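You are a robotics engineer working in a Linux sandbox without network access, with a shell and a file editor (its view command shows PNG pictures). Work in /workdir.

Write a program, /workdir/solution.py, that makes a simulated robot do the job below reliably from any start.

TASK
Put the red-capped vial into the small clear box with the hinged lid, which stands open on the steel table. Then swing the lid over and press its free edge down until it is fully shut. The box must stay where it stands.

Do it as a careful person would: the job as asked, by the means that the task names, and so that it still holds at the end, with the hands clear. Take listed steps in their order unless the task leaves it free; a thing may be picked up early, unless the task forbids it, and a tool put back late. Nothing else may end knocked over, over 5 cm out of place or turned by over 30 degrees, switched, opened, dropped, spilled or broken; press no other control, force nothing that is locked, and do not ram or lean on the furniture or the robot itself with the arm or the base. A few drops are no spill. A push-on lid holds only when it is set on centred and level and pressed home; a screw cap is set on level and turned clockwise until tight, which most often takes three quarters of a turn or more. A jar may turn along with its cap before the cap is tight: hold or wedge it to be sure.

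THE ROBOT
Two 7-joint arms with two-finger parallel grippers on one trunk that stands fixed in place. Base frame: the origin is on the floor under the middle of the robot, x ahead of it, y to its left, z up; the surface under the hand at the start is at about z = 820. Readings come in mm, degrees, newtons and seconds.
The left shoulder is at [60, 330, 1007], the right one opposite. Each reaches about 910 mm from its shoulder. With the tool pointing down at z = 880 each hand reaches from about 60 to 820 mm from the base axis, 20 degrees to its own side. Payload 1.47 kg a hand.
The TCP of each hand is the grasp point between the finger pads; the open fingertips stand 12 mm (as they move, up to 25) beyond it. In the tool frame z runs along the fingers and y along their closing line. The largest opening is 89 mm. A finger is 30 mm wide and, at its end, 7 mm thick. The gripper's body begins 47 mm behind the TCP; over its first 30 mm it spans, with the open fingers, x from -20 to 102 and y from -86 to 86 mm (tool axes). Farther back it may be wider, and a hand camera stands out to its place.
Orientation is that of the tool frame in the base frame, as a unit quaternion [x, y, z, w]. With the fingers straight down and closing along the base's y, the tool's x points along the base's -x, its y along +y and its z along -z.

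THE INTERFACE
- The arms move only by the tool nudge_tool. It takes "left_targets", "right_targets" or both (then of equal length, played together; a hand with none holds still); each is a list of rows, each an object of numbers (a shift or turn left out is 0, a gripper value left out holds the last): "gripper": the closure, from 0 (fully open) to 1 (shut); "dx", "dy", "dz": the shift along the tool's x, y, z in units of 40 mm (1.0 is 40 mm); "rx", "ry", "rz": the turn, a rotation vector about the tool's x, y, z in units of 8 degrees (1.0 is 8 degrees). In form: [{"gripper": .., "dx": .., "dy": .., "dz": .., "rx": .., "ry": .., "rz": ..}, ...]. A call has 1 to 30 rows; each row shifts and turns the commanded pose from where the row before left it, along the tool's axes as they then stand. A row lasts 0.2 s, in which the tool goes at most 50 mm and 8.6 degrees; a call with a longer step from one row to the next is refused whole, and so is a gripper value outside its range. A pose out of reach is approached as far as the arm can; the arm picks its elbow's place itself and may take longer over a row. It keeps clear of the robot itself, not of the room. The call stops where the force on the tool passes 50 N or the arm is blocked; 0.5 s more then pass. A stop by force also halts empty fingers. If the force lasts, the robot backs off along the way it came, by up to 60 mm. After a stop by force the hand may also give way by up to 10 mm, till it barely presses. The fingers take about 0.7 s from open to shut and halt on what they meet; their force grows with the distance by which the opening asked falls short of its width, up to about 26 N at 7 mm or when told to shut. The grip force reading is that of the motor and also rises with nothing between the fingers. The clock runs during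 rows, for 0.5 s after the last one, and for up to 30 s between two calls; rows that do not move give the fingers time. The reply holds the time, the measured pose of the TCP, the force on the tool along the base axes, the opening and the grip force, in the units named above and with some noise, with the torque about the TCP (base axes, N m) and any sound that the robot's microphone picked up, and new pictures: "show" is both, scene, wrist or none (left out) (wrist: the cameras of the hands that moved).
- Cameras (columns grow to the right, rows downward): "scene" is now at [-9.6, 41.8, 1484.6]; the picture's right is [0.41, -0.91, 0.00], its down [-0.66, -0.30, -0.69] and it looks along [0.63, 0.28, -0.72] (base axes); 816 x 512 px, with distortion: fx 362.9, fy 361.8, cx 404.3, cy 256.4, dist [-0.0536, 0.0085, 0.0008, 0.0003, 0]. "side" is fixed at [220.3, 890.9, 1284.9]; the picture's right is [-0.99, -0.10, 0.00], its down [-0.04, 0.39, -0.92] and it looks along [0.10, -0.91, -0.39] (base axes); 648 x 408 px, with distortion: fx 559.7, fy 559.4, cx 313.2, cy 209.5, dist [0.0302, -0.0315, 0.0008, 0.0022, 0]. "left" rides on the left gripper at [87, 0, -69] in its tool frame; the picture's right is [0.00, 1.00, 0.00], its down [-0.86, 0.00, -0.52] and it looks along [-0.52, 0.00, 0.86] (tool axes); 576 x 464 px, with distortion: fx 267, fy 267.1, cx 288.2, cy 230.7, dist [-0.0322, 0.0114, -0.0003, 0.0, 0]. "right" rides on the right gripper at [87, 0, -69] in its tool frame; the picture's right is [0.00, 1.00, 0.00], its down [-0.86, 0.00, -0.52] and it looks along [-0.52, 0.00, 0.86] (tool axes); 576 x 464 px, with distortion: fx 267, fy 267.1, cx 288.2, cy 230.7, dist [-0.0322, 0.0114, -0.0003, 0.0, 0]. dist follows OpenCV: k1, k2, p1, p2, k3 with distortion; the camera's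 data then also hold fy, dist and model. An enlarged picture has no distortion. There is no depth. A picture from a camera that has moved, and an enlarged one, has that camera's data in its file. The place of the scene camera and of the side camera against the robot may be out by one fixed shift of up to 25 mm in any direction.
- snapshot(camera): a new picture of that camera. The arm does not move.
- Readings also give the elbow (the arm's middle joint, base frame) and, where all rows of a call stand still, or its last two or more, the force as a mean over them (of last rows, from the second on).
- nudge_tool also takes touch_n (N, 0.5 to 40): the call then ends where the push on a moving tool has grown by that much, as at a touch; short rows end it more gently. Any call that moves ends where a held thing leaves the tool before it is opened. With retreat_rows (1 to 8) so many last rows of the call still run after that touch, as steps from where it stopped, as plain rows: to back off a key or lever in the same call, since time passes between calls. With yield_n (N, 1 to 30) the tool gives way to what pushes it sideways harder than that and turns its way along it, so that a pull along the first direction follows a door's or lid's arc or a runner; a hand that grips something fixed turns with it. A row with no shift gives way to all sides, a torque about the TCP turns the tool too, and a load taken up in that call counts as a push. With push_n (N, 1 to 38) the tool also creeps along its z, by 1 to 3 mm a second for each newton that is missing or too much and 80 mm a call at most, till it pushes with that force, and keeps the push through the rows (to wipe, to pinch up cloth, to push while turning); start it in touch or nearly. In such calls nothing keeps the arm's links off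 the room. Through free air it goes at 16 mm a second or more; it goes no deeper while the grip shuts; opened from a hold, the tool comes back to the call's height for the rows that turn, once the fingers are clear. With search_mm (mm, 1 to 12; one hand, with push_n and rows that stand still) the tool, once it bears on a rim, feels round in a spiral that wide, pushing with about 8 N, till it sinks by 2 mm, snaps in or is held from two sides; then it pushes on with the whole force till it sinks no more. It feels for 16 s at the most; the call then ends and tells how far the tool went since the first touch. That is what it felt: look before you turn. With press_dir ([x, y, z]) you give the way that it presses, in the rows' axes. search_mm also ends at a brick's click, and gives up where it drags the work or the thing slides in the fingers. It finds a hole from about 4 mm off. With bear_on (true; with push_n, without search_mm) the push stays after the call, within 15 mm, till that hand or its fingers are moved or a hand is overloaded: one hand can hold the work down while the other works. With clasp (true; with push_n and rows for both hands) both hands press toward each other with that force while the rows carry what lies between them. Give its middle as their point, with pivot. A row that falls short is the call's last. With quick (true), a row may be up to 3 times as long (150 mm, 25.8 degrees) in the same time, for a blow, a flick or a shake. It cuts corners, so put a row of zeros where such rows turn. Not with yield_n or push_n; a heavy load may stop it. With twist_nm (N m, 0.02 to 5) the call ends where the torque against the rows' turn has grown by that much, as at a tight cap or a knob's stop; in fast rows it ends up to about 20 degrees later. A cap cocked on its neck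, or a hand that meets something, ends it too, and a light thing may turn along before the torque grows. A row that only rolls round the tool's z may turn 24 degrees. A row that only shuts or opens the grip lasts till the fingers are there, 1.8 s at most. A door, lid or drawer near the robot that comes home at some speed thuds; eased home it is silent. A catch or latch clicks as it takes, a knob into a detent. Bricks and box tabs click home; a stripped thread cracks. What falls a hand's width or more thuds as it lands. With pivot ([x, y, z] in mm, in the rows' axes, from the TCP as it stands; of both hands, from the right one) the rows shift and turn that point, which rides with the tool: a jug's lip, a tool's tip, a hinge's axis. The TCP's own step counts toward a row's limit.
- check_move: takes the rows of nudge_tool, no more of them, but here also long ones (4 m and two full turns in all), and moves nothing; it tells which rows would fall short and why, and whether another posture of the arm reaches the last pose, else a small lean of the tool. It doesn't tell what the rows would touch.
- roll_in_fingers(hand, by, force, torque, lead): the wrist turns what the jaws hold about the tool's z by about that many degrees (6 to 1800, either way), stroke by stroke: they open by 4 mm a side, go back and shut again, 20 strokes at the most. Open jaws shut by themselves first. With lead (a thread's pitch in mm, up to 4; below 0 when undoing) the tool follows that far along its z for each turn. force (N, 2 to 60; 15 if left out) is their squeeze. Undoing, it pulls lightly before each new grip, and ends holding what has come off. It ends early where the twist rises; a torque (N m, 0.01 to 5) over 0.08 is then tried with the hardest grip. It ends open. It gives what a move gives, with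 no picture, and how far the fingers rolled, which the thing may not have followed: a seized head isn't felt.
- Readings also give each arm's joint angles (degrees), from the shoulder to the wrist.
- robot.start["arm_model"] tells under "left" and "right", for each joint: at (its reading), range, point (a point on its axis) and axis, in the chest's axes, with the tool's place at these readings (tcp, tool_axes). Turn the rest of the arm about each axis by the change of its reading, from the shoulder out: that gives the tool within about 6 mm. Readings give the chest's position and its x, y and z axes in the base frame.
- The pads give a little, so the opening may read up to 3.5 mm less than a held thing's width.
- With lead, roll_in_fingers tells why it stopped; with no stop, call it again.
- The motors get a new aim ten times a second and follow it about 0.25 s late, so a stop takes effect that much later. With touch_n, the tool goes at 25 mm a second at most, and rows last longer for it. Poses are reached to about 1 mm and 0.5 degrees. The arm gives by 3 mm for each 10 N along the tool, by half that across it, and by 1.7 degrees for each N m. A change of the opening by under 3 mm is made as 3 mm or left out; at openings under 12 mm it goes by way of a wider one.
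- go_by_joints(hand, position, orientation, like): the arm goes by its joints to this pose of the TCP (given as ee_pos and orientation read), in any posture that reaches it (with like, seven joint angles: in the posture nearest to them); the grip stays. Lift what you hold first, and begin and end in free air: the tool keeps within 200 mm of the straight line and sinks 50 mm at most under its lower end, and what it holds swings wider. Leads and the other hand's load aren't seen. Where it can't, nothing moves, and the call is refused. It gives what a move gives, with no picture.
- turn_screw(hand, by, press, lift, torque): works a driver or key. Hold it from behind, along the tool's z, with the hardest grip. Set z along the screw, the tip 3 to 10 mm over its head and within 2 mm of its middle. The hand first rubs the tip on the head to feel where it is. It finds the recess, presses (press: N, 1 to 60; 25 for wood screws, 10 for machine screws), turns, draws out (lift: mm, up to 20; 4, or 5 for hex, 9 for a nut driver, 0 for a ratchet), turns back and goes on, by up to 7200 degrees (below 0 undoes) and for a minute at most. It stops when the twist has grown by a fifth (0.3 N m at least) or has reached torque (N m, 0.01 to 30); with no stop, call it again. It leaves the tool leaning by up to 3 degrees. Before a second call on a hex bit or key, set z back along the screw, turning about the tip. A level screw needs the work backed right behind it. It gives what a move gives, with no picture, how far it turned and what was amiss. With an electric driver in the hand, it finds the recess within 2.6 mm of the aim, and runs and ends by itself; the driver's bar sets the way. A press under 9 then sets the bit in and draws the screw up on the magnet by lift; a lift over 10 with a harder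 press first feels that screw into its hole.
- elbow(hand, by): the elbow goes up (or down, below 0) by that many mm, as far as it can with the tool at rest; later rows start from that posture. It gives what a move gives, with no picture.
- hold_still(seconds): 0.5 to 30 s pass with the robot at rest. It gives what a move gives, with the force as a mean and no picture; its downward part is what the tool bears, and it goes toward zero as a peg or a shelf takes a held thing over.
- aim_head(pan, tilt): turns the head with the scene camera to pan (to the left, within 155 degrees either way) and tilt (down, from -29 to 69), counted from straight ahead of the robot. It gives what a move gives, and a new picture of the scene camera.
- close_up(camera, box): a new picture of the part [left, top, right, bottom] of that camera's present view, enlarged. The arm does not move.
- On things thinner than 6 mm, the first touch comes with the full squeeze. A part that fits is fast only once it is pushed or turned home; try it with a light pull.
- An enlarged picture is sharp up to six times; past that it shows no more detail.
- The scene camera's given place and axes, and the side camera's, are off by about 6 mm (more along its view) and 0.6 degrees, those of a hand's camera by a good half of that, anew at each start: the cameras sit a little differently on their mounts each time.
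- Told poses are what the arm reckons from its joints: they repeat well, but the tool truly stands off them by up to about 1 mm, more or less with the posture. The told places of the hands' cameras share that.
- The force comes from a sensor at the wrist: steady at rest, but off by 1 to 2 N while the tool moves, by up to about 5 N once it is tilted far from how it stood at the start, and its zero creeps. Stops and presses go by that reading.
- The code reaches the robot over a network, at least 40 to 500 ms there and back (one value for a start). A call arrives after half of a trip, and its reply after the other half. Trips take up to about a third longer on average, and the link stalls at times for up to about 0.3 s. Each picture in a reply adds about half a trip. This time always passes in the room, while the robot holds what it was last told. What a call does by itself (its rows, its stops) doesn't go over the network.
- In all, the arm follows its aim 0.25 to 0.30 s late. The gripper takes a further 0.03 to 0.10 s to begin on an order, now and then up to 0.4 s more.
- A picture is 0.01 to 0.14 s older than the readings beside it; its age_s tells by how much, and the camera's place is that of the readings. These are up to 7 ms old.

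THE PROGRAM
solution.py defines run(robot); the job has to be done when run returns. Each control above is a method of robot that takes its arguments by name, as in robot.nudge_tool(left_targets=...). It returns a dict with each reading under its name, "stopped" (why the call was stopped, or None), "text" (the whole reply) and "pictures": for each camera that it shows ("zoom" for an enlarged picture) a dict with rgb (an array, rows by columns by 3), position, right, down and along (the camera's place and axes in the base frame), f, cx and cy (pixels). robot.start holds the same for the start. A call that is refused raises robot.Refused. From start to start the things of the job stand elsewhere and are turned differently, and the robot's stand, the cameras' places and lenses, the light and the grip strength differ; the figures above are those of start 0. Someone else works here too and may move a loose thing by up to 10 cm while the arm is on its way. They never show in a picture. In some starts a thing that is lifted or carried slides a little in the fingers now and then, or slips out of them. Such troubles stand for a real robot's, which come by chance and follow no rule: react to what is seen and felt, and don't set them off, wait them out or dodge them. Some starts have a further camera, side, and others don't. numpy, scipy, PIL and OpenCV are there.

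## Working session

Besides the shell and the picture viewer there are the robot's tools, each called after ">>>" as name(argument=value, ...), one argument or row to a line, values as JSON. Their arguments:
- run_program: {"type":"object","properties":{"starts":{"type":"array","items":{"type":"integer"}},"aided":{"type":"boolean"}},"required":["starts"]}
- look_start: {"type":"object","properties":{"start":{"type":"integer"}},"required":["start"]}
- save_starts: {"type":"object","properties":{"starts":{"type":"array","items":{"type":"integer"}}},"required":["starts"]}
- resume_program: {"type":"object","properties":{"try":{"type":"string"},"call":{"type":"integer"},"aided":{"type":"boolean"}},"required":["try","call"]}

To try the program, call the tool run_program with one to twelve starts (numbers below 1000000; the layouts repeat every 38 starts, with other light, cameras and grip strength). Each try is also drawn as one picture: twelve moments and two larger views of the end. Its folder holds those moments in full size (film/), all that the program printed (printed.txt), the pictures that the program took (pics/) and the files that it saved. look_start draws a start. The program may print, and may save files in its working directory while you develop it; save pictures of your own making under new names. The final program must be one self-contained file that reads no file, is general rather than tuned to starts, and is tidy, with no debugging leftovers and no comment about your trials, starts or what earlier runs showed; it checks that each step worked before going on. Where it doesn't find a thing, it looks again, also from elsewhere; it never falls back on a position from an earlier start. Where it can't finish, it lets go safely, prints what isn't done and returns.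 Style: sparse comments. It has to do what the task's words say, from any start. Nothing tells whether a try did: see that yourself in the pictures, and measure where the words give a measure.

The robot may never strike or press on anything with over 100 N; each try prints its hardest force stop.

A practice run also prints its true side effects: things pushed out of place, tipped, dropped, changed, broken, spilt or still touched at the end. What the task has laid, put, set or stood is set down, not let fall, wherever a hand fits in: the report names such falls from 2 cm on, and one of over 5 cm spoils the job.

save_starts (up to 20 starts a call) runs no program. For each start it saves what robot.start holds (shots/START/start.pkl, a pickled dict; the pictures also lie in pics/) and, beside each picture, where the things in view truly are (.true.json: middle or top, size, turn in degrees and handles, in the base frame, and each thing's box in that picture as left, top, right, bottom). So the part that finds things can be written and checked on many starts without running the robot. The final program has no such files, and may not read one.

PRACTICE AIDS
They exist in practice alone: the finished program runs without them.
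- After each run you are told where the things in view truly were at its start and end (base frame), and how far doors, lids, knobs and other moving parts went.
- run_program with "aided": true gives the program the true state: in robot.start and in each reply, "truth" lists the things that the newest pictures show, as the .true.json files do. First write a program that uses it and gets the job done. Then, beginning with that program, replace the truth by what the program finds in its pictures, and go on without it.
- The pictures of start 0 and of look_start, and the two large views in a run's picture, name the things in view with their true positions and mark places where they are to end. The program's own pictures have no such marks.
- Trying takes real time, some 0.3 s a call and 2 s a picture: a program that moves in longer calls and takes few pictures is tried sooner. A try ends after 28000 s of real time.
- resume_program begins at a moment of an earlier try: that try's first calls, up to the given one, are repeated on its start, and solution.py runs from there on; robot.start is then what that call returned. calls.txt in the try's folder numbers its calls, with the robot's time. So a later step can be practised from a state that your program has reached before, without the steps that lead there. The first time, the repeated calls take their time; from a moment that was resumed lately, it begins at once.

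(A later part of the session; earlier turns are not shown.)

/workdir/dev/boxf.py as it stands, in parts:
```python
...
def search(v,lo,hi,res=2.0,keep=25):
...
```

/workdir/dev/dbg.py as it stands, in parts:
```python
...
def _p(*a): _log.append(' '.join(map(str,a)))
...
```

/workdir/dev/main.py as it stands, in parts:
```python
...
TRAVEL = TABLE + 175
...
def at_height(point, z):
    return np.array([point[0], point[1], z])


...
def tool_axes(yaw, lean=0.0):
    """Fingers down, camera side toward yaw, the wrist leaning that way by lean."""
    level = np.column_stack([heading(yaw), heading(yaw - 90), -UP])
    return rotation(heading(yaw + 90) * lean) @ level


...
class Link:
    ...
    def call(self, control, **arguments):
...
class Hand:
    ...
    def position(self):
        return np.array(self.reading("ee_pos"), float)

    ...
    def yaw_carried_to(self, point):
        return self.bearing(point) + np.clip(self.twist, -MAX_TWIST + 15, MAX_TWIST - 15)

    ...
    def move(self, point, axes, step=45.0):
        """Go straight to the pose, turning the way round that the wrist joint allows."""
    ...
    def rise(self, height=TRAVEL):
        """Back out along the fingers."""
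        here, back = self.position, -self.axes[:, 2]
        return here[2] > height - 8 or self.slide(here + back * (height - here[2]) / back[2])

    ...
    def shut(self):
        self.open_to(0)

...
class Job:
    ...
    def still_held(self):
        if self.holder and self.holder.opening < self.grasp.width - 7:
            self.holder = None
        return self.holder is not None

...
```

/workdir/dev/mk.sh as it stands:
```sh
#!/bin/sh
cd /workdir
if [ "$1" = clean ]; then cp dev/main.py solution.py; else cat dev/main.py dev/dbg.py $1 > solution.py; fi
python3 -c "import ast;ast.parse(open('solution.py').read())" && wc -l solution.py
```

>>> run_program(
  starts=[53,54,55,56,57,58,59,60],
)

```text
start 53: the program ran to its end; ended at 87 s after 49 calls; force stops 0; side effects: none; picture: runs/010_start53/film.png
truly, at the start (base frame, mm): red-capped vial middle [410.0, -73.0, 839.0], turned -35.0 degrees; lidded sample box top [408.0, 210.0, 823.0], turned -95.0 degrees; sample box lid middle [454.0, 206.0, 900.0], turned to 110.1 degrees (shut 0.0, open 115.0); front dust flap middle [568.0, 411.0, 873.0], turned to 112.0 degrees (shut 0.0, open 150.0); kitchen scale tare button middle [524.0, 645.0, 879.0], slid to -0.0 (shut 0.0, open 2.0); front dust flap middle [558.0, 70.0, 873.0], turned to 112.0 degrees (shut 0.0, open 150.0); carton lid middle [632.0, 382.0, 877.0], turned to 125.0 degrees (shut 0.0, open 165.0); carton lid middle [624.0, 45.0, 877.0], turned to 125.0 degrees (shut 0.0, open 165.0); packed vial middle [580.0, 63.0, 841.0], turned -75.0 degrees; oil-stained carton middle [632.0, 412.0, 840.0], turned -90.0 degrees; packed vial middle [578.0, 80.0, 841.0], turned 153.0 degrees; lidded sample box middle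 [408.0, 210.0, 843.0], turned -95.0 degrees; kitchen scale middle [610.0, 700.0, 869.0], turned -90.0 degrees; rear dust flap middle [642.0, -30.0, 873.0], turned to 118.0 degrees (shut 0.0, open 150.0); packed vial middle [601.0, 65.0, 841.0], turned -37.0 degrees; packed vial middle [599.0, 82.0, 841.0], turned 81.0 degrees
truly, at the end (base frame, mm): red-capped vial middle [408.0, 211.0, 843.0], turned -10.0 degrees; lidded sample box top [408.0, 210.0, 823.0], turned -95.0 degrees; sample box lid middle [406.0, 210.0, 868.0], turned to -0.0 degrees (shut 0.0, open 115.0); lidded sample box middle [408.0, 210.0, 843.0], turned -95.0 degrees; front dust flap middle [558.0, 70.0, 873.0], turned to 112.0 degrees (shut 0.0, open 150.0); flip-off cap middle [602.0, 155.0, 856.0], turned -90.0 degrees; green-capped vial middle [602.0, 155.0, 837.0], turned -90.0 degrees; packed vial middle [578.0, 80.0, 841.0], turned 153.0 degrees; front dust flap middle [568.0, 411.0, 873.0], turned to 112.0 degrees (shut 0.0, open 150.0); packed vial middle [599.0, 82.0, 841.0], turned 81.0 degrees; packed vial middle [601.0, 65.0, 841.0], turned -37.0 degrees; packed vial middle [621.0, 83.0, 841.0], turned 39.0 degrees; carton lid middle [624.0, 45.0, 877.0], turned to 125.0 degrees (shut 0.0, open 165.0); carton lid middle [632.0, 382.0, 877.0], turned to 125.0 degrees (shut 0.0, open 165.0); filled carton middle [622.0, 75.0, 840.0], turned -86.0 degrees; packed vial middle [622.0, 66.0, 841.0], turned 126.0 degrees
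truly, parts that move: sample box lid turns from 0 (shut) to 115 (open) degrees: 110.1 at the start, -0 to 110.1 on the way, -0 at the end; front dust flap turns from 0 (shut) to 150 (open) degrees: 112 at the start, 112 to 112 on the way, 112 at the end; kitchen scale tare button slides from 0 (shut) to 2 (open) mm: -0 at the start, -0 to -0 on the way, -0 at the end; front dust flap turns from 0 (shut) to 150 (open) degrees: 112 at the start, 112 to 112 on the way, 112 at the end; carton lid turns from 0 (shut) to 165 (open) degrees: 125 at the start, 125 to 125 on the way, 125 at the end; carton lid turns from 0 (shut) to 165 (open) degrees: 125 at the start, 125 to 125 on the way, 125 at the end; rear dust flap turns from 0 (shut) to 150 (open) degrees: 118 at the start, 118 to 118 on the way, 118 at the end; front dust flap turns from 0 (shut) to 150 (open) degrees: 112 at the start, 112 to 112 on the way, 112 at the end
Done: the vial is in the box and the lid is shut.

start 54: the program ran to its end; ended at 75 s after 48 calls; force stops 0; side effects: none; picture: runs/010_start54/film.png
truly, at the start (base frame, mm): red-capped vial middle [625.0, -53.0, 839.0], turned 155.0 degrees; lidded sample box top [485.0, -101.0, 823.0], turned -176.0 degrees; sample box lid middle [488.0, -148.0, 900.0], turned to 110.1 degrees (shut 0.0, open 115.0); lidded sample box middle [485.0, -101.0, 843.0], turned -176.0 degrees; tool drawer middle [487.0, -218.0, 700.0], slid to 0.0 (shut 0.0, open 300.0); front dust flap middle [700.0, 120.0, 873.0], turned to 112.0 degrees (shut 0.0, open 150.0)
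truly, at the end (base frame, mm): red-capped vial middle [487.0, -99.0, 843.0], turned 148.0 degrees; lidded sample box top [486.0, -101.0, 823.0], turned -176.0 degrees; sample box lid middle [486.0, -98.0, 868.0], turned to -0.0 degrees (shut 0.0, open 115.0); lidded sample box middle [486.0, -101.0, 843.0], turned -176.0 degrees; front dust flap middle [700.0, 120.0, 873.0], turned to 112.0 degrees (shut 0.0, open 150.0); front dust flap middle [775.0, -109.0, 873.0], turned to 112.0 degrees (shut 0.0, open 150.0); rear dust flap middle [784.0, 20.0, 873.0], turned to 118.0 degrees (shut 0.0, open 150.0); empty carton middle [779.0, -45.0, 840.0], turned -4.0 degrees; packed vial middle [722.0, 113.0, 841.0], turned -75.0 degrees; carton lid middle [809.0, -47.0, 877.0], turned to 125.0 degrees (shut 0.0, open 165.0); tool drawer middle [487.0, -218.0, 700.0], slid to 0.0 (shut 0.0, open 300.0); carton lid middle [766.0, 95.0, 877.0], turned to 125.0 degrees (shut 0.0, open 165.0); packed vial middle [720.0, 130.0, 841.0], turned 153.0 degrees; packed vial middle [743.0, 115.0, 841.0], turned -37.0 degrees; packed vial middle [741.0, 132.0, 841.0], turned 81.0 degrees; transparent box middle [779.0, -230.0, 847.0], turned -88.0 degrees
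truly, parts that move: sample box lid turns from 0 (shut) to 115 (open) degrees: 110.1 at the start, -0 to 110.1 on the way, -0 at the end; tool drawer slides from 0 (shut) to 300 (open) mm: 0 at the start, 0 to 0 on the way, 0 at the end; front dust flap turns from 0 (shut) to 150 (open) degrees: 112 at the start, 112 to 112 on the way, 112 at the end; kitchen scale tare button slides from 0 (shut) to 2 (open) mm: -0 at the start, -0 to -0 on the way, -0 at the end; front dust flap turns from 0 (shut) to 150 (open) degrees: 112 at the start, 112 to 112 on the way, 112 at the end; front dust flap turns from 0 (shut) to 150 (open) degrees: 112 at the start, 112 to 112 on the way, 112 at the end; carton lid turns from 0 (shut) to 165 (open) degrees: 125 at the start, 125 to 125 on the way, 125 at the end; rear dust flap turns from 0 (shut) to 150 (open) degrees: 118 at the start, 118 to 118 on the way, 118 at the end
Done: the vial is in the box and the lid is shut.

start 55: the program ran to its end; ended at 87 s after 48 calls; force stops 0; side effects: none; picture: runs/010_start55/film.png
truly, at the start (base frame, mm): red-capped vial middle [513.0, 12.0, 839.0], turned 160.0 degrees; lidded sample box top [536.0, 255.0, 823.0], turned -138.0 degrees; sample box lid middle [567.0, 220.0, 900.0], turned to 110.1 degrees (shut 0.0, open 115.0); lidded sample box middle [536.0, 255.0, 843.0], turned -138.0 degrees; kitchen scale tare button middle [574.0, 695.0, 879.0], slid to -0.0 (shut 0.0, open 2.0); front dust flap middle [734.0, 461.0, 873.0], turned to 112.0 degrees (shut 0.0, open 150.0)
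truly, at the end (base frame, mm): red-capped vial middle [538.0, 256.0, 843.0], turned -171.0 degrees; lidded sample box top [537.0, 255.0, 823.0], turned -138.0 degrees; sample box lid middle [535.0, 256.0, 868.0], turned to -0.0 degrees (shut 0.0, open 115.0); lidded sample box middle [537.0, 255.0, 843.0], turned -138.0 degrees; front dust flap middle [724.0, 120.0, 873.0], turned to 112.0 degrees (shut 0.0, open 150.0); flip-off cap middle [768.0, 205.0, 856.0], turned -90.0 degrees; green-capped vial middle [768.0, 205.0, 837.0], turned -90.0 degrees; front dust flap middle [734.0, 461.0, 873.0], turned to 112.0 degrees (shut 0.0, open 150.0); packed vial middle [744.0, 130.0, 841.0], turned 153.0 degrees; packed vial middle [746.0, 113.0, 841.0], turned -75.0 degrees; carton drawer middle [537.0, 214.0, 700.0], slid to 0.0 (shut 0.0, open 300.0); packed vial middle [765.0, 132.0, 841.0], turned 81.0 degrees; packed vial middle [767.0, 115.0, 841.0], turned -37.0 degrees; packed vial middle [787.0, 133.0, 841.0], turned 39.0 degrees; carton lid middle [790.0, 95.0, 877.0], turned to 125.0 degrees (shut 0.0, open 165.0); filled carton middle [788.0, 125.0, 840.0], turned -86.0 degrees
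truly, parts that move: sample box lid turns from 0 (shut) to 115 (open) degrees: 110.1 at the start, -0 to 110.1 on the way, -0 at the end; kitchen scale tare button slides from 0 (shut) to 2 (open) mm: -0 at the start, -0 to -0 on the way, -0 at the end; front dust flap turns from 0 (shut) to 150 (open) degrees: 112 at the start, 112 to 112 on the way, 112 at the end; carton lid turns from 0 (shut) to 165 (open) degrees: 125 at the start, 125 to 125 on the way, 125 at the end; carton drawer slides from 0 (shut) to 300 (open) mm: 0 at the start, 0 to 0 on the way, 0 at the end; front dust flap turns from 0 (shut) to 150 (open) degrees: 112 at the start, 112 to 112 on the way, 112 at the end; rear dust flap turns from 0 (shut) to 150 (open) degrees: 118 at the start, 118 to 118 on the way, 118 at the end; front dust flap turns from 0 (shut) to 150 (open) degrees: 112 at the start, 112 to 112 on the way, 112 at the end
Done: the vial is in the box and the lid is shut.

start 56: the program ran to its end; ended at 90 s after 52 calls; force stops 0; side effects: none; picture: runs/010_start56/film.png
truly, at the start (base frame, mm): red-capped vial middle [610.0, -90.0, 839.0], turned 89.0 degrees; lidded sample box top [536.0, 62.0, 823.0], turned 171.0 degrees; sample box lid middle [529.0, 16.0, 900.0], turned to 110.1 degrees (shut 0.0, open 115.0); lidded sample box middle [536.0, 62.0, 843.0], turned 171.0 degrees; front dust flap middle [640.0, 70.0, 873.0], turned to 112.0 degrees (shut 0.0, open 150.0); packed vial middle [660.0, 80.0, 841.0], turned 153.0 degrees; flip-off cap middle [684.0, 155.0, 856.0], turned -90.0 degrees; packed vial middle [662.0, 63.0, 841.0], turned -75.0 degrees; front dust flap middle [715.0, -159.0, 873.0], turned to 112.0 degrees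 (shut 0.0, open 150.0); packed vial middle [681.0, 82.0, 841.0], turned 81.0 degrees; green-capped vial middle [684.0, 155.0, 837.0], turned -90.0 degrees; carton lid middle [706.0, 45.0, 877.0], turned to 125.0 degrees (shut 0.0, open 165.0); packed vial middle [683.0, 65.0, 841.0], turned -37.0 degrees; packed vial middle [703.0, 83.0, 841.0], turned 39.0 degrees
truly, at the end (base frame, mm): red-capped vial middle [539.0, 60.0, 843.0], turned 19.0 degrees; lidded sample box top [537.0, 62.0, 823.0], turned 171.0 degrees; sample box lid middle [537.0, 64.0, 868.0], turned to -0.0 degrees (shut 0.0, open 115.0); front dust flap middle [640.0, 70.0, 873.0], turned to 112.0 degrees (shut 0.0, open 150.0); lidded sample box middle [537.0, 62.0, 843.0], turned 171.0 degrees; packed vial middle [660.0, 80.0, 841.0], turned 153.0 degrees; packed vial middle [662.0, 63.0, 841.0], turned -75.0 degrees; carton lid middle [706.0, 45.0, 877.0], turned to 125.0 degrees (shut 0.0, open 165.0); flip-off cap middle [684.0, 155.0, 856.0], turned -90.0 degrees; packed vial middle [681.0, 82.0, 841.0], turned 81.0 degrees; packed vial middle [683.0, 65.0, 841.0], turned -37.0 degrees; packed vial middle [703.0, 83.0, 841.0], turned 39.0 degrees; green-capped vial middle [684.0, 155.0, 837.0], turned -90.0 degrees; packed vial middle [704.0, 66.0, 841.0], turned 126.0 degrees; filled carton middle [704.0, 75.0, 840.0], turned -86.0 degrees; packed vial middle [726.0, 85.0, 841.0], turned -176.0 degrees
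truly, parts that move: sample box lid turns from 0 (shut) to 115 (open) degrees: 110.1 at the start, -0 to 110.1 on the way, -0 at the end; front dust flap turns from 0 (shut) to 150 (open) degrees: 112 at the start, 112 to 112 on the way, 112 at the end; front dust flap turns from 0 (shut) to 150 (open) degrees: 112 at the start, 112 to 112 on the way, 112 at the end; carton lid turns from 0 (shut) to 165 (open) degrees: 125 at the start, 125 to 125 on the way, 125 at the end; front dust flap turns from 0 (shut) to 150 (open) degrees: 112 at the start, 112 to 112 on the way, 112 at the end; rear dust flap turns from 0 (shut) to 150 (open) degrees: 118 at the start, 118 to 118 on the way, 118 at the end; kitchen scale tare button slides from 0 (shut) to 2 (open) mm: -0 at the start, -0 to -0 on the way, -0 at the end; carton lid turns from 0 (shut) to 165 (open) degrees: 125 at the start, 125 to 125 on the way, 125 at the end
Done: the vial is in the box and the lid is shut.

start 57: the program ran to its end; ended at 101 s after 51 calls; force stops 0; side effects: none; picture: runs/010_start57/film.png
truly, at the start (base frame, mm): red-capped vial middle [515.0, 90.0, 839.0], turned 152.0 degrees; lidded sample box top [517.0, -16.0, 823.0], turned -167.0 degrees; sample box lid middle [528.0, -61.0, 900.0], turned to 110.1 degrees (shut 0.0, open 115.0); lidded sample box middle [517.0, -16.0, 843.0], turned -167.0 degrees; front dust flap middle [685.0, -109.0, 873.0], turned to 112.0 degrees (shut 0.0, open 150.0); front dust flap middle [610.0, 120.0, 873.0], turned to 112.0 degrees (shut 0.0, open 150.0); tool drawer middle [487.0, -218.0, 700.0], slid to 0.0 (shut 0.0, open 300.0); empty carton middle [689.0, -45.0, 840.0], turned -4.0 degrees; carton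 lid middle [719.0, -47.0, 877.0], turned to 125.0 degrees (shut 0.0, open 165.0); rear dust flap middle [694.0, 20.0, 873.0], turned to 118.0 degrees (shut 0.0, open 150.0); transparent box middle [689.0, -230.0, 847.0], turned -88.0 degrees; carton lid middle [676.0, 95.0, 877.0], turned to 125.0 degrees (shut 0.0, open 165.0); packed vial middle [630.0, 130.0, 841.0], turned 153.0 degrees; flip-off cap middle [654.0, 205.0, 856.0], turned -90.0 degrees; packed vial middle [653.0, 115.0, 841.0], turned -37.0 degrees
truly, at the end (base frame, mm): red-capped vial middle [518.0, -16.0, 843.0], turned -135.0 degrees; lidded sample box top [517.0, -16.0, 823.0], turned -167.0 degrees; sample box lid middle [517.0, -14.0, 868.0], turned to -0.0 degrees (shut 0.0, open 115.0); lidded sample box middle [517.0, -16.0, 843.0], turned -167.0 degrees; front dust flap middle [610.0, 120.0, 873.0], turned to 112.0 degrees (shut 0.0, open 150.0); carton lid middle [676.0, 95.0, 877.0], turned to 125.0 degrees (shut 0.0, open 165.0); rear dust flap middle [694.0, 20.0, 873.0], turned to 118.0 degrees (shut 0.0, open 150.0); packed vial middle [632.0, 113.0, 841.0], turned -75.0 degrees; packed vial middle [630.0, 130.0, 841.0], turned 153.0 degrees; packed vial middle [653.0, 115.0, 841.0], turned -37.0 degrees; front dust flap middle [685.0, -109.0, 873.0], turned to 112.0 degrees (shut 0.0, open 150.0); carton lid middle [719.0, -47.0, 877.0], turned to 125.0 degrees (shut 0.0, open 165.0); packed vial middle [651.0, 132.0, 841.0], turned 81.0 degrees; empty carton middle [689.0, -45.0, 840.0], turned -4.0 degrees; packed vial middle [674.0, 116.0, 841.0], turned 126.0 degrees; packed vial middle [673.0, 133.0, 841.0], turned 39.0 degrees
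truly, parts that move: sample box lid turns from 0 (shut) to 115 (open) degrees: 110.1 at the start, -0 to 110.1 on the way, -0 at the end; front dust flap turns from 0 (shut) to 150 (open) degrees: 112 at the start, 112 to 112 on the way, 112 at the end; front dust flap turns from 0 (shut) to 150 (open) degrees: 112 at the start, 112 to 112 on the way, 112 at the end; tool drawer slides from 0 (shut) to 300 (open) mm: 0 at the start, 0 to 0 on the way, 0 at the end; carton lid turns from 0 (shut) to 165 (open) degrees: 125 at the start, 125 to 125 on the way, 125 at the end; rear dust flap turns from 0 (shut) to 150 (open) degrees: 118 at the start, 118 to 118 on the way, 118 at the end; carton lid turns from 0 (shut) to 165 (open) degrees: 125 at the start, 125 to 125 on the way, 125 at the end; front dust flap turns from 0 (shut) to 150 (open) degrees: 112 at the start, 112 to 112 on the way, 112 at the end
Done: the vial is in the box and the lid is shut.

start 58: the program ran to its end; ended at 119 s after 50 calls; force stops 0; side effects: none; picture: runs/010_start58/film.png
truly, at the start (base frame, mm): red-capped vial middle [422.0, 74.0, 839.0], turned 3.0 degrees; lidded sample box top [531.0, -31.0, 823.0], turned -59.0 degrees; sample box lid middle [571.0, -7.0, 900.0], turned to 110.1 degrees (shut 0.0, open 115.0); front dust flap middle [606.0, 170.0, 873.0], turned to 112.0 degrees (shut 0.0, open 150.0); lidded sample box middle [531.0, -31.0, 843.0], turned -59.0 degrees; packed vial middle [628.0, 163.0, 841.0], turned -75.0 degrees; carton lid middle [672.0, 145.0, 877.0], turned to 125.0 degrees (shut 0.0, open 165.0); packed vial middle [649.0, 165.0, 841.0], turned -37.0 degrees; packed vial middle [647.0, 182.0, 841.0], turned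 81.0 degrees; rear dust flap middle [690.0, 70.0, 873.0], turned to 118.0 degrees (shut 0.0, open 150.0); flip-off cap middle [650.0, 255.0, 856.0], turned -90.0 degrees; packed vial middle [670.0, 166.0, 841.0], turned 126.0 degrees; packed vial middle [669.0, 183.0, 841.0], turned 39.0 degrees; filled carton middle [670.0, 175.0, 840.0], turned -86.0 degrees; green-capped vial middle [650.0, 255.0, 837.0], turned -90.0 degrees; packed vial middle [692.0, 168.0, 841.0], turned 77.0 degrees
truly, at the end (base frame, mm): red-capped vial middle [537.0, -30.0, 843.0], turned -159.0 degrees; lidded sample box top [532.0, -32.0, 823.0], turned -59.0 degrees; sample box lid middle [530.0, -33.0, 868.0], turned to -0.0 degrees (shut 0.0, open 115.0); lidded sample box middle [532.0, -32.0, 843.0], turned -59.0 degrees; front dust flap middle [681.0, -59.0, 873.0], turned to 112.0 degrees (shut 0.0, open 150.0); carton lid middle [715.0, 3.0, 877.0], turned to 125.0 degrees (shut 0.0, open 165.0); rear dust flap middle [690.0, 70.0, 873.0], turned to 118.0 degrees (shut 0.0, open 150.0); empty carton middle [685.0, 5.0, 840.0], turned -4.0 degrees; front dust flap middle [606.0, 170.0, 873.0], turned to 112.0 degrees (shut 0.0, open 150.0); carton lid middle [672.0, 145.0, 877.0], turned to 125.0 degrees (shut 0.0, open 165.0); transparent box middle [685.0, -180.0, 847.0], turned -88.0 degrees; packed vial middle [628.0, 163.0, 841.0], turned -75.0 degrees; packed vial middle [649.0, 165.0, 841.0], turned -37.0 degrees; packed vial middle [626.0, 180.0, 841.0], turned 153.0 degrees; packed vial middle [647.0, 182.0, 841.0], turned 81.0 degrees; packed vial middle [670.0, 166.0, 841.0], turned 126.0 degrees
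truly, parts that move: sample box lid turns from 0 (shut) to 115 (open) degrees: 110.1 at the start, -0 to 110.1 on the way, -0 at the end; front dust flap turns from 0 (shut) to 150 (open) degrees: 112 at the start, 112 to 112 on the way, 112 at the end; carton lid turns from 0 (shut) to 165 (open) degrees: 125 at the start, 125 to 125 on the way, 125 at the end; rear dust flap turns from 0 (shut) to 150 (open) degrees: 118 at the start, 118 to 118 on the way, 118 at the end; front dust flap turns from 0 (shut) to 150 (open) degrees: 112 at the start, 112 to 112 on the way, 112 at the end; front dust flap turns from 0 (shut) to 150 (open) degrees: 112 at the start, 112 to 112 on the way, 112 at the end; carton lid turns from 0 (shut) to 165 (open) degrees: 125 at the start, 125 to 125 on the way, 125 at the end; front dust flap turns from 0 (shut) to 150 (open) degrees: 112 at the start, 112 to 112 on the way, 112 at the end
Done: the vial is in the box and the lid is shut.

start 59: the program ran to its end; ended at 72 s after 48 calls; force stops 0; side effects: none; picture: runs/010_start59/film.png
truly, at the start (base frame, mm): red-capped vial middle [383.0, -106.0, 839.0], turned -135.0 degrees; lidded sample box top [455.0, 80.0, 823.0], turned -17.0 degrees; sample box lid middle [469.0, 124.0, 900.0], turned to 110.1 degrees (shut 0.0, open 115.0); lidded sample box middle [455.0, 80.0, 843.0], turned -17.0 degrees; front dust flap middle [571.0, 120.0, 873.0], turned to 112.0 degrees (shut 0.0, open 150.0); flip-off cap middle [615.0, 205.0, 856.0], turned -90.0 degrees; front dust flap middle [646.0, -109.0, 873.0], turned to 112.0 degrees (shut 0.0, open 150.0); packed vial middle [591.0, 130.0, 841.0], turned 153.0 degrees; green-capped vial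 middle [615.0, 205.0, 837.0], turned -90.0 degrees; packed vial middle [593.0, 113.0, 841.0], turned -75.0 degrees; packed vial middle [612.0, 132.0, 841.0], turned 81.0 degrees; carton lid middle [637.0, 95.0, 877.0], turned to 125.0 degrees (shut 0.0, open 165.0); packed vial middle [614.0, 115.0, 841.0], turned -37.0 degrees; rear dust flap middle [655.0, 20.0, 873.0], turned to 118.0 degrees (shut 0.0, open 150.0); front dust flap middle [581.0, 461.0, 873.0], turned to 112.0 degrees (shut 0.0, open 150.0); carton lid middle [680.0, -47.0, 877.0], turned to 125.0 degrees (shut 0.0, open 165.0)
truly, at the end (base frame, mm): red-capped vial middle [455.0, 79.0, 843.0], turned -111.0 degrees; lidded sample box top [455.0, 80.0, 823.0], turned -17.0 degrees; sample box lid middle [455.0, 77.0, 868.0], turned to -0.0 degrees (shut 0.0, open 115.0); lidded sample box middle [455.0, 80.0, 843.0], turned -17.0 degrees; front dust flap middle [571.0, 120.0, 873.0], turned to 112.0 degrees (shut 0.0, open 150.0); carton lid middle [637.0, 95.0, 877.0], turned to 125.0 degrees (shut 0.0, open 165.0); packed vial middle [614.0, 115.0, 841.0], turned -37.0 degrees; packed vial middle [612.0, 132.0, 841.0], turned 81.0 degrees; rear dust flap middle [655.0, 20.0, 873.0], turned to 118.0 degrees (shut 0.0, open 150.0); packed vial middle [635.0, 116.0, 841.0], turned 126.0 degrees; packed vial middle [634.0, 133.0, 841.0], turned 39.0 degrees; filled carton middle [635.0, 125.0, 840.0], turned -86.0 degrees; flip-off cap middle [615.0, 205.0, 856.0], turned -90.0 degrees; packed vial middle [657.0, 118.0, 841.0], turned 77.0 degrees; packed vial middle [657.0, 135.0, 841.0], turned -176.0 degrees; carton lid middle [680.0, -47.0, 877.0], turned to 125.0 degrees (shut 0.0, open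 165.0)
truly, parts that move: sample box lid turns from 0 (shut) to 115 (open) degrees: 110.1 at the start, -0 to 110.1 on the way, -0 at the end; front dust flap turns from 0 (shut) to 150 (open) degrees: 112 at the start, 112 to 112 on the way, 112 at the end; front dust flap turns from 0 (shut) to 150 (open) degrees: 112 at the start, 112 to 112 on the way, 112 at the end; carton lid turns from 0 (shut) to 165 (open) degrees: 125 at the start, 125 to 125 on the way, 125 at the end; rear dust flap turns from 0 (shut) to 150 (open) degrees: 118 at the start, 118 to 118 on the way, 118 at the end; front dust flap turns from 0 (shut) to 150 (open) degrees: 112 at the start, 112 to 112 on the way, 112 at the end; carton lid turns from 0 (shut) to 165 (open) degrees: 125 at the start, 125 to 125 on the way, 125 at the end; carton lid turns from 0 (shut) to 165 (open) degrees: 125 at the start, 125 to 125 on the way, 125 at the end
Done: the vial is in the box and the lid is shut.

start 60: the program ran to its end; ended at 99 s after 49 calls; force stops 0; side effects: none; picture: runs/010_start60/film.png
truly, at the start (base frame, mm): red-capped vial middle [401.0, 39.0, 839.0], turned -23.0 degrees; lidded sample box top [384.0, 132.0, 823.0], turned 135.0 degrees; sample box lid middle [351.0, 99.0, 900.0], turned to 110.1 degrees (shut 0.0, open 115.0); lidded sample box middle [384.0, 132.0, 843.0], turned 135.0 degrees; front dust flap middle [522.0, 120.0, 873.0], turned to 112.0 degrees (shut 0.0, open 150.0); flip-off cap middle [566.0, 205.0, 856.0], turned -90.0 degrees; front dust flap middle [532.0, 461.0, 873.0], turned to 112.0 degrees (shut 0.0, open 150.0); green-capped vial middle [566.0, 205.0, 837.0], turned -90.0 degrees; packed vial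 middle [542.0, 130.0, 841.0], turned 153.0 degrees; packed vial middle [544.0, 113.0, 841.0], turned -75.0 degrees; carton lid middle [596.0, 432.0, 877.0], turned to 125.0 degrees (shut 0.0, open 165.0); packed vial middle [563.0, 132.0, 841.0], turned 81.0 degrees; carton lid middle [588.0, 95.0, 877.0], turned to 125.0 degrees (shut 0.0, open 165.0); packed vial middle [565.0, 115.0, 841.0], turned -37.0 degrees; packed vial middle [585.0, 133.0, 841.0], turned 39.0 degrees; packed vial middle [586.0, 116.0, 841.0], turned 126.0 degrees
truly, at the end (base frame, mm): red-capped vial middle [386.0, 132.0, 843.0], turned 62.0 degrees; lidded sample box top [385.0, 132.0, 823.0], turned 135.0 degrees; sample box lid middle [387.0, 133.0, 868.0], turned to -0.0 degrees (shut 0.0, open 115.0); lidded sample box middle [385.0, 132.0, 843.0], turned 135.0 degrees; front dust flap middle [522.0, 120.0, 873.0], turned to 112.0 degrees (shut 0.0, open 150.0); packed vial middle [542.0, 130.0, 841.0], turned 153.0 degrees; packed vial middle [544.0, 113.0, 841.0], turned -75.0 degrees; flip-off cap middle [566.0, 205.0, 856.0], turned -90.0 degrees; carton lid middle [588.0, 95.0, 877.0], turned to 125.0 degrees (shut 0.0, open 165.0); packed vial middle [563.0, 132.0, 841.0], turned 81.0 degrees; packed vial middle [565.0, 115.0, 841.0], turned -37.0 degrees; green-capped vial middle [566.0, 205.0, 837.0], turned -90.0 degrees; packed vial middle [585.0, 133.0, 841.0], turned 39.0 degrees; packed vial middle [586.0, 116.0, 841.0], turned 126.0 degrees; filled carton middle [586.0, 125.0, 840.0], turned -86.0 degrees; packed vial middle [608.0, 135.0, 841.0], turned -176.0 degrees
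truly, parts that move: sample box lid turns from 0 (shut) to 115 (open) degrees: 110.1 at the start, -0 to 110.1 on the way, -0 at the end; front dust flap turns from 0 (shut) to 150 (open) degrees: 112 at the start, 112 to 112 on the way, 112 at the end; front dust flap turns from 0 (shut) to 150 (open) degrees: 112 at the start, 112 to 112 on the way, 112 at the end; carton lid turns from 0 (shut) to 165 (open) degrees: 125 at the start, 125 to 125 on the way, 125 at the end; carton lid turns from 0 (shut) to 165 (open) degrees: 125 at the start, 125 to 125 on the way, 125 at the end; front dust flap turns from 0 (shut) to 150 (open) degrees: 112 at the start, 112 to 112 on the way, 112 at the end; carton lid turns from 0 (shut) to 165 (open) degrees: 125 at the start, 125 to 125 on the way, 125 at the end; rear dust flap turns from 0 (shut) to 150 (open) degrees: 118 at the start, 118 to 118 on the way, 118 at the end
Done: the vial is in the box and the lid is shut.
```

```bash
cd /workdir; cat > dev/brief.py <<'E'
import sys,re,numpy as np
num=lambda s:[float(x) for x in re.findall(r'-?\d+\.?\d*',s)]
for r in sys.argv[1:]:
    L=open(r+'/trace.txt').read().split('\n'); g=lambda k:[l for l in L if re.match(r'#\d+ +'+k,l)]
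    vh=num(g('vial_hints')[0].split('->')[1])[:2]; rv=[num(l.split('->')[1])[:2] for l in g('read_vial') if 'None' not in l]
    bh=num(g('box_hints')[0].split('->')[1])[:2]; ib=[num(l.split('->')[1]) for l in g('inspect_box') if 'None' not in l]
    cs=[np.hypot(*num(l.split('->')[1])[:2]) if 'None' not in l else 99 for l in g('cap_shift')]
    rf=[num(l.split('refine')[1])[3] for l in g('refine')]
    sd=[]
    for i,l in enumerate(L):
        if ' set_down' in l:
            z=num(l.split('(,')[1])[2]; m=[x for x in L[:i] if ' mv ' in x and ('2.5 [' in x)]
            if m: sd.append(round(num(m[-1].split('[')[1])[2]-z,1))
    pz=[num(l.split('[')[1])[2] for l in L if ' mv ' in l and ' 9.0 [' in l]
    heard=set(x for l in L for x in re.findall(r"heard[^']*",l))
    fails=[l.split()[1] for l in L if l.endswith('False') or l.endswith('None') and not 'put_in_box' in l]
    print(r[5:],'dv %.0f db %.0f'%(np.hypot(*np.subtract(vh,rv[0])),np.hypot(*np.subtract(bh,ib[-1][:2]))),'box %.2f'%min(b[3] for b in ib),'still %.2f'%min(rf),'cap %.1f'%max(cs),'sd',sd,'pz',pz,'gap',[l.split('-> ')[1] for l in g('lid_gap')],'lean',[re.search(r'lean=(\d+)',l).group(1) for l in g('plan_grasp') if 'lean' in l],fails,[h[:30] for h in heard])
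E
python3 dev/brief.py runs/008* runs/009* runs/010*
```

```text
008_start38 dv 4 db 2 box 0.81 still 0.69 cap 1.0 sd [0.7] pz [893.4] gap ['-1'] lean ['8'] [] []
008_start39 dv 2 db 4 box 0.67 still 0.61 cap 0.5 sd [0.8] pz [893.1] gap ['0'] lean ['16'] [] []
008_start40 dv 3 db 2 box 0.71 still 0.65 cap 1.6 sd [0.0, 0.5] pz [893.6] gap ['-3'] lean ['8', '8'] [] ['heard: thud']
008_start41 dv 0 db 4 box 0.80 still 0.66 cap 2.6 sd [0.3] pz [893.3] gap ['-1'] lean ['0'] [] ['heard: thud']
008_start43 dv 2 db 4 box 0.85 still 0.76 cap 0.7 sd [0.3] pz [893.1] gap ['-3'] lean ['8'] [] ['heard: thud']
008_start44 dv 4 db 5 box 0.73 still 0.66 cap 0.7 sd [0.8] pz [893.2] gap ['-2'] lean ['8'] [] ['heard: thud']
009_start45 dv 2 db 6 box 0.85 still 0.65 cap 1.3 sd [0.2] pz [893.6] gap ['-3'] lean ['8'] [] ['heard: thud']
009_start46 dv 2 db 3 box 0.91 still 0.73 cap 0.8 sd [6.3] pz [893.2] gap ['-1'] lean ['8'] [] ['heard: thud']
009_start47 dv 2 db 1 box 0.82 still 0.71 cap 0.8 sd [0.9] pz [893.2] gap ['-2'] lean ['8'] [] ['heard: thud']
009_start48 dv 2 db 2 box 0.88 still 0.75 cap 1.3 sd [1.3] pz [893.1] gap ['-2'] lean ['8'] [] ['heard: thud']
009_start49 dv 2 db 2 box 0.88 still 0.74 cap 0.9 sd [-0.4] pz [893.4] gap ['-2'] lean ['8'] [] ['heard: thud']
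009_start50 dv 6 db 4 box 0.88 still 0.72 cap 0.6 sd [0.6] pz [893.6] gap ['-3'] lean ['8'] [] ['heard: thud']
009_start51 dv 0 db 5 box 0.88 still 0.68 cap 0.5 sd [0.8] pz [893.1] gap ['-2'] lean ['8'] [] ['heard: thud']
009_start52 dv 1 db 1 box 0.83 still 0.71 cap 2.0 sd [0.1] pz [893.5] gap ['None', '1'] lean ['8'] ['lid_gap'] ['heard: thud']
010_start53 dv 0 db 2 box 0.83 still 0.75 cap 0.7 sd [1.9] pz [892.7] gap ['-2'] lean ['8'] [] ['heard: thud']
010_start54 dv 1 db 3 box 0.84 still 0.71 cap 0.9 sd [0.9] pz [893.9] gap ['-2'] lean ['8'] [] ['heard: thud']
010_start55 dv 3 db 4 box 0.84 still 0.77 cap 1.5 sd [0.6] pz [893.1] gap ['-2'] lean ['8'] [] ['heard: thud']
010_start56 dv 8 db 6 box 0.89 still 0.71 cap 1.1 sd [5.3] pz [893.2] gap ['0'] lean ['8'] [] []
010_start57 dv 2 db 6 box 0.81 still 0.76 cap 1.7 sd [0.7] pz [893.5] gap ['-1'] lean ['8'] [] ['heard: thud']
010_start58 dv 2 db 2 box 0.83 still 0.73 cap 2.6 sd [0.4] pz [893.4] gap ['-1'] lean ['8'] [] []
010_start59 dv 2 db 4 box 0.86 still 0.73 cap 2.8 sd [0.3] pz [893.3] gap ['-2'] lean ['8'] [] ['heard: thud']
010_start60 dv 3 db 2 box 0.82 still 0.65 cap 1.6 sd [0.3] pz [893.5] gap ['-2'] lean ['8'] [] []
```

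```bash
cd /workdir; cat > dev/x_drop.py <<'E'

_dropped=[0]
_ct=Job.carry_to
def _carry(self,tcp,axes):
    if not _dropped[0]:
        _dropped[0]=1
        h=self.holder; rng=np.random.default_rng(int(abs(h.position[0])*10))
        f=rng.uniform(0.0,0.7)
        h.rise()
        p=h.position+(at_height(tcp,TRAVEL)-h.position)*f
        h.move(p,tool_axes(h.yaw_carried_to(p),self.grasp.lean))
        d=(at_height(tcp,TRAVEL)-p); d=d/np.linalg.norm(d)*20@h.axes/40
        row=dict(dx=d[0],dy=d[1],dz=d[2])
        self.link.call('nudge_tool',**{h.name+'_targets':[dict(row,gripper=0.6),dict(row,gripper=0.6),dict(row,gripper=0.6)]})
        h.shut(); _p('DROPPED at',h.position)
        return self.still_held()
    return _ct(self,tcp,axes)
Job.carry_to=_carry
E
dev/mk.sh dev/x_drop.py
```

```text
1056 solution.py
```

>>> run_program(
  starts=[61,62,63,64],
  aided=true,
)

```text
start 61: the program ran to its end; ended at 112 s after 70 calls; force stops 0; side effects: none; picture: runs/011_start61/film.png
truly, at the start (base frame, mm): red-capped vial middle [448.0, -181.0, 839.0], turned -83.0 degrees; lidded sample box top [459.0, 170.0, 823.0], turned 37.0 degrees; sample box lid middle [431.0, 207.0, 900.0], turned to 110.1 degrees (shut 0.0, open 115.0); lidded sample box middle [459.0, 170.0, 843.0], turned 37.0 degrees; front dust flap middle [604.0, 461.0, 873.0], turned to 112.0 degrees (shut 0.0, open 150.0); front dust flap middle [669.0, -109.0, 873.0], turned to 112.0 degrees (shut 0.0, open 150.0); front dust flap middle [594.0, 120.0, 873.0], turned to 112.0 degrees (shut 0.0, open 150.0); flip-off cap middle [638.0, 205.0, 856.0], turned -90.0 degrees; rear dust flap middle [678.0, 20.0, 873.0], turned to 118.0 degrees (shut 0.0, open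 150.0); carton lid middle [703.0, -47.0, 877.0], turned to 125.0 degrees (shut 0.0, open 165.0); carton lid middle [660.0, 95.0, 877.0], turned to 125.0 degrees (shut 0.0, open 165.0); empty carton middle [673.0, -45.0, 840.0], turned -4.0 degrees; carton lid middle [668.0, 432.0, 877.0], turned to 125.0 degrees (shut 0.0, open 165.0); green-capped vial middle [638.0, 205.0, 837.0], turned -90.0 degrees; packed vial middle [616.0, 113.0, 841.0], turned -75.0 degrees; packed vial middle [614.0, 130.0, 841.0], turned 153.0 degrees
truly, at the end (base frame, mm): red-capped vial middle [460.0, 172.0, 843.0], turned -97.0 degrees; lidded sample box top [460.0, 169.0, 823.0], turned 37.0 degrees; sample box lid middle [461.0, 167.0, 868.0], turned to -0.0 degrees (shut 0.0, open 115.0); lidded sample box middle [460.0, 169.0, 843.0], turned 37.0 degrees; front dust flap middle [594.0, 120.0, 873.0], turned to 112.0 degrees (shut 0.0, open 150.0); packed vial middle [614.0, 130.0, 841.0], turned 153.0 degrees; packed vial middle [616.0, 113.0, 841.0], turned -75.0 degrees; flip-off cap middle [638.0, 205.0, 856.0], turned -90.0 degrees; carton lid middle [660.0, 95.0, 877.0], turned to 125.0 degrees (shut 0.0, open 165.0); packed vial middle [635.0, 132.0, 841.0], turned 81.0 degrees; packed vial middle [637.0, 115.0, 841.0], turned -37.0 degrees; green-capped vial middle [638.0, 205.0, 837.0], turned -90.0 degrees; packed vial middle [657.0, 133.0, 841.0], turned 39.0 degrees; packed vial middle [658.0, 116.0, 841.0], turned 126.0 degrees; filled carton middle [658.0, 125.0, 840.0], turned -86.0 degrees; packed vial middle [680.0, 135.0, 841.0], turned -176.0 degrees
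truly, parts that move: sample box lid turns from 0 (shut) to 115 (open) degrees: 110.1 at the start, -0 to 110.1 on the way, -0 at the end; front dust flap turns from 0 (shut) to 150 (open) degrees: 112 at the start, 112 to 112 on the way, 112 at the end; front dust flap turns from 0 (shut) to 150 (open) degrees: 112 at the start, 112 to 112 on the way, 112 at the end; front dust flap turns from 0 (shut) to 150 (open) degrees: 112 at the start, 112 to 112 on the way, 112 at the end; rear dust flap turns from 0 (shut) to 150 (open) degrees: 118 at the start, 118 to 118 on the way, 118 at the end; carton lid turns from 0 (shut) to 165 (open) degrees: 125 at the start, 125 to 125 on the way, 125 at the end; carton lid turns from 0 (shut) to 165 (open) degrees: 125 at the start, 125 to 125 on the way, 125 at the end; carton lid turns from 0 (shut) to 165 (open) degrees: 125 at the start, 125 to 125 on the way, 125 at the end
Done: the vial is in the box and the lid is shut.

start 62: the program ran to its end; ended at 110 s after 71 calls; force stops 0; side effects: wrong vial on the floor; wrong vial was dropped, not set down; picture: runs/011_start62/film.png
truly, at the start (base frame, mm): red-capped vial middle [419.0, 8.0, 839.0], turned -62.0 degrees; lidded sample box top [614.0, -54.0, 823.0], turned -133.0 degrees; sample box lid middle [648.0, -86.0, 900.0], turned to 110.1 degrees (shut 0.0, open 115.0); lidded sample box middle [614.0, -54.0, 843.0], turned -133.0 degrees; front dust flap middle [653.0, 120.0, 873.0], turned to 112.0 degrees (shut 0.0, open 150.0); tool drawer middle [537.0, -218.0, 700.0], slid to 0.0 (shut 0.0, open 300.0); front dust flap middle [728.0, -109.0, 873.0], turned to 112.0 degrees (shut 0.0, open 150.0); transparent box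 middle [732.0, -230.0, 847.0], turned -88.0 degrees; packed vial middle [673.0, 130.0, 841.0], turned 153.0 degrees; packed vial middle [675.0, 113.0, 841.0], turned -75.0 degrees; vial rack middle [727.0, -375.0, 829.0], turned -90.0 degrees; carton lid middle [719.0, 95.0, 877.0], turned to 125.0 degrees (shut 0.0, open 165.0); flip-off cap middle [697.0, 205.0, 856.0], turned -90.0 degrees; packed vial middle [694.0, 132.0, 841.0], turned 81.0 degrees; packed vial middle [696.0, 115.0, 841.0], turned -37.0 degrees
truly, at the end (base frame, mm): red-capped vial middle [-154.0, 97.0, 8.0], turned -155.0 degrees; lidded sample box top [614.0, -54.0, 823.0], turned -133.0 degrees; sample box lid middle [648.0, -86.0, 900.0], turned to 110.1 degrees (shut 0.0, open 115.0); front dust flap middle [663.0, 461.0, 873.0], turned to 112.0 degrees (shut 0.0, open 150.0)
truly, parts that move: sample box lid turns from 0 (shut) to 115 (open) degrees: 110.1 at the start, 110.1 to 110.1 on the way, 110.1 at the end; front dust flap turns from 0 (shut) to 150 (open) degrees: 112 at the start, 112 to 112 on the way, 112 at the end; tool drawer slides from 0 (shut) to 300 (open) mm: 0 at the start, 0 to 0 on the way, 0 at the end; front dust flap turns from 0 (shut) to 150 (open) degrees: 112 at the start, 112 to 112 on the way, 112 at the end; carton lid turns from 0 (shut) to 165 (open) degrees: 125 at the start, 125 to 125 on the way, 125 at the end; front dust flap turns from 0 (shut) to 150 (open) degrees: 112 at the start, 112 to 112 on the way, 112 at the end; kitchen scale tare button slides from 0 (shut) to 2 (open) mm: -0 at the start, -0 to -0 on the way, -0 at the end; rear dust flap turns from 0 (shut) to 150 (open) degrees: 118 at the start, 118 to 118 on the way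, 118 at the end
Not done (the vial was not found): the vial is not in the box and the lid is not shut.

start 63: the program ran to its end; ended at 115 s after 74 calls; force stops 0; side effects: none; picture: runs/011_start63/film.png
truly, at the start (base frame, mm): red-capped vial middle [531.0, -210.0, 839.0], turned -109.0 degrees; lidded sample box top [434.0, 178.0, 823.0], turned 131.0 degrees; sample box lid middle [399.0, 147.0, 900.0], turned to 110.1 degrees (shut 0.0, open 115.0); lidded sample box middle [434.0, 178.0, 843.0], turned 131.0 degrees; front dust flap middle [574.0, 120.0, 873.0], turned to 112.0 degrees (shut 0.0, open 150.0); flip-off cap middle [618.0, 205.0, 856.0], turned -90.0 degrees; front dust flap middle [584.0, 461.0, 873.0], turned to 112.0 degrees (shut 0.0, open 150.0); green-capped vial middle [618.0, 205.0, 837.0], turned -90.0 degrees; packed vial middle [594.0, 130.0, 841.0], turned 153.0 degrees; packed vial middle [596.0, 113.0, 841.0], turned -75.0 degrees; packed vial middle [615.0, 132.0, 841.0], turned 81.0 degrees; carton lid middle [648.0, 432.0, 877.0], turned to 125.0 degrees (shut 0.0, open 165.0); carton lid middle [640.0, 95.0, 877.0], turned to 125.0 degrees (shut 0.0, open 165.0); packed vial middle [617.0, 115.0, 841.0], turned -37.0 degrees; packed vial middle [637.0, 133.0, 841.0], turned 39.0 degrees; packed vial middle [638.0, 116.0, 841.0], turned 126.0 degrees
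truly, at the end (base frame, mm): red-capped vial middle [435.0, 177.0, 843.0], turned -71.0 degrees; lidded sample box top [435.0, 178.0, 823.0], turned 131.0 degrees; sample box lid middle [436.0, 179.0, 868.0], turned to -0.0 degrees (shut 0.0, open 115.0); lidded sample box middle [435.0, 178.0, 843.0], turned 131.0 degrees; front dust flap middle [574.0, 120.0, 873.0], turned to 112.0 degrees (shut 0.0, open 150.0); flip-off cap middle [618.0, 205.0, 856.0], turned -90.0 degrees; packed vial middle [594.0, 130.0, 841.0], turned 153.0 degrees; packed vial middle [596.0, 113.0, 841.0], turned -75.0 degrees; green-capped vial middle [618.0, 205.0, 837.0], turned -90.0 degrees; packed vial middle [615.0, 132.0, 841.0], turned 81.0 degrees; carton lid middle [640.0, 95.0, 877.0], turned to 125.0 degrees (shut 0.0, open 165.0); packed vial middle [617.0, 115.0, 841.0], turned -37.0 degrees; packed vial middle [637.0, 133.0, 841.0], turned 39.0 degrees; packed vial middle [638.0, 116.0, 841.0], turned 126.0 degrees; filled carton middle [638.0, 125.0, 840.0], turned -86.0 degrees; packed vial middle [660.0, 135.0, 841.0], turned -176.0 degrees
truly, parts that move: sample box lid turns from 0 (shut) to 115 (open) degrees: 110.1 at the start, -0 to 110.1 on the way, -0 at the end; front dust flap turns from 0 (shut) to 150 (open) degrees: 112 at the start, 112 to 112 on the way, 112 at the end; front dust flap turns from 0 (shut) to 150 (open) degrees: 112 at the start, 112 to 112 on the way, 112 at the end; carton lid turns from 0 (shut) to 165 (open) degrees: 125 at the start, 125 to 125 on the way, 125 at the end; carton lid turns from 0 (shut) to 165 (open) degrees: 125 at the start, 125 to 125 on the way, 125 at the end; front dust flap turns from 0 (shut) to 150 (open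) degrees: 112 at the start, 112 to 112 on the way, 112 at the end; carton lid turns from 0 (shut) to 165 (open) degrees: 125 at the start, 125 to 125 on the way, 125 at the end; kitchen scale tare button slides from 0 (shut) to 2 (open) mm: -0 at the start, -0 to -0 on the way, -0 at the end
Done: the vial is in the box and the lid is shut.

start 64: the program ran to its end; ended at 115 s after 83 calls; force stops 0; side effects: none; picture: runs/011_start64/film.png
truly, at the start (base frame, mm): red-capped vial middle [419.0, 55.0, 839.0], turned 140.0 degrees; lidded sample box top [438.0, 247.0, 823.0], turned 129.0 degrees; sample box lid middle [402.0, 218.0, 900.0], turned to 110.1 degrees (shut 0.0, open 115.0); front dust flap middle [510.0, 120.0, 873.0], turned to 112.0 degrees (shut 0.0, open 150.0); carton lid middle [576.0, 95.0, 877.0], turned to 125.0 degrees (shut 0.0, open 165.0); rear dust flap middle [594.0, 20.0, 873.0], turned to 118.0 degrees (shut 0.0, open 150.0); front dust flap middle [520.0, 461.0, 873.0], turned to 112.0 degrees (shut 0.0, open 150.0); carton lid middle [619.0, -47.0, 877.0], turned to 125.0 degrees (shut 0.0, open 165.0); packed vial middle [532.0, 113.0, 841.0], turned -75.0 degrees; front dust flap middle [585.0, -109.0, 873.0], turned to 112.0 degrees (shut 0.0, open 150.0); packed vial middle [530.0, 130.0, 841.0], turned 153.0 degrees; packed vial middle [553.0, 115.0, 841.0], turned -37.0 degrees; packed vial middle [551.0, 132.0, 841.0], turned 81.0 degrees; packed vial middle [574.0, 116.0, 841.0], turned 126.0 degrees; empty carton middle [589.0, -45.0, 840.0], turned -4.0 degrees; carton lid middle [584.0, 432.0, 877.0], turned to 125.0 degrees (shut 0.0, open 165.0)
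truly, at the end (base frame, mm): red-capped vial middle [437.0, 246.0, 832.0], turned -51.0 degrees; lidded sample box top [440.0, 246.0, 823.0], turned 129.0 degrees; sample box lid middle [442.0, 248.0, 868.0], turned to -0.0 degrees (shut 0.0, open 115.0); lidded sample box middle [440.0, 246.0, 843.0], turned 129.0 degrees; flip-off cap middle [554.0, 205.0, 856.0], turned -90.0 degrees; front dust flap middle [510.0, 120.0, 873.0], turned to 112.0 degrees (shut 0.0, open 150.0); green-capped vial middle [554.0, 205.0, 837.0], turned -90.0 degrees; packed vial middle [530.0, 130.0, 841.0], turned 153.0 degrees; packed vial middle [551.0, 132.0, 841.0], turned 81.0 degrees; packed vial middle [532.0, 113.0, 841.0], turned -75.0 degrees; carton lid middle [576.0, 95.0, 877.0], turned to 125.0 degrees (shut 0.0, open 165.0); packed vial middle [573.0, 133.0, 841.0], turned 39.0 degrees; packed vial middle [553.0, 115.0, 841.0], turned -37.0 degrees; front dust flap middle [520.0, 461.0, 873.0], turned to 112.0 degrees (shut 0.0, open 150.0); carton lid middle [584.0, 432.0, 877.0], turned to 125.0 degrees (shut 0.0, open 165.0); filled carton middle [574.0, 125.0, 840.0], turned -86.0 degrees
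truly, parts that move: sample box lid turns from 0 (shut) to 115 (open) degrees: 110.1 at the start, -0 to 110.2 on the way, -0 at the end; front dust flap turns from 0 (shut) to 150 (open) degrees: 112 at the start, 112 to 112 on the way, 112 at the end; carton lid turns from 0 (shut) to 165 (open) degrees: 125 at the start, 125 to 125 on the way, 125 at the end; rear dust flap turns from 0 (shut) to 150 (open) degrees: 118 at the start, 118 to 118 on the way, 118 at the end; front dust flap turns from 0 (shut) to 150 (open) degrees: 112 at the start, 112 to 112 on the way, 112 at the end; carton lid turns from 0 (shut) to 165 (open) degrees: 125 at the start, 125 to 125 on the way, 125 at the end; front dust flap turns from 0 (shut) to 150 (open) degrees: 112 at the start, 112 to 112 on the way, 112 at the end; carton lid turns from 0 (shut) to 165 (open) degrees: 125 at the start, 125 to 125 on the way, 125 at the end
Done: the vial is in the box and the lid is shut.
```

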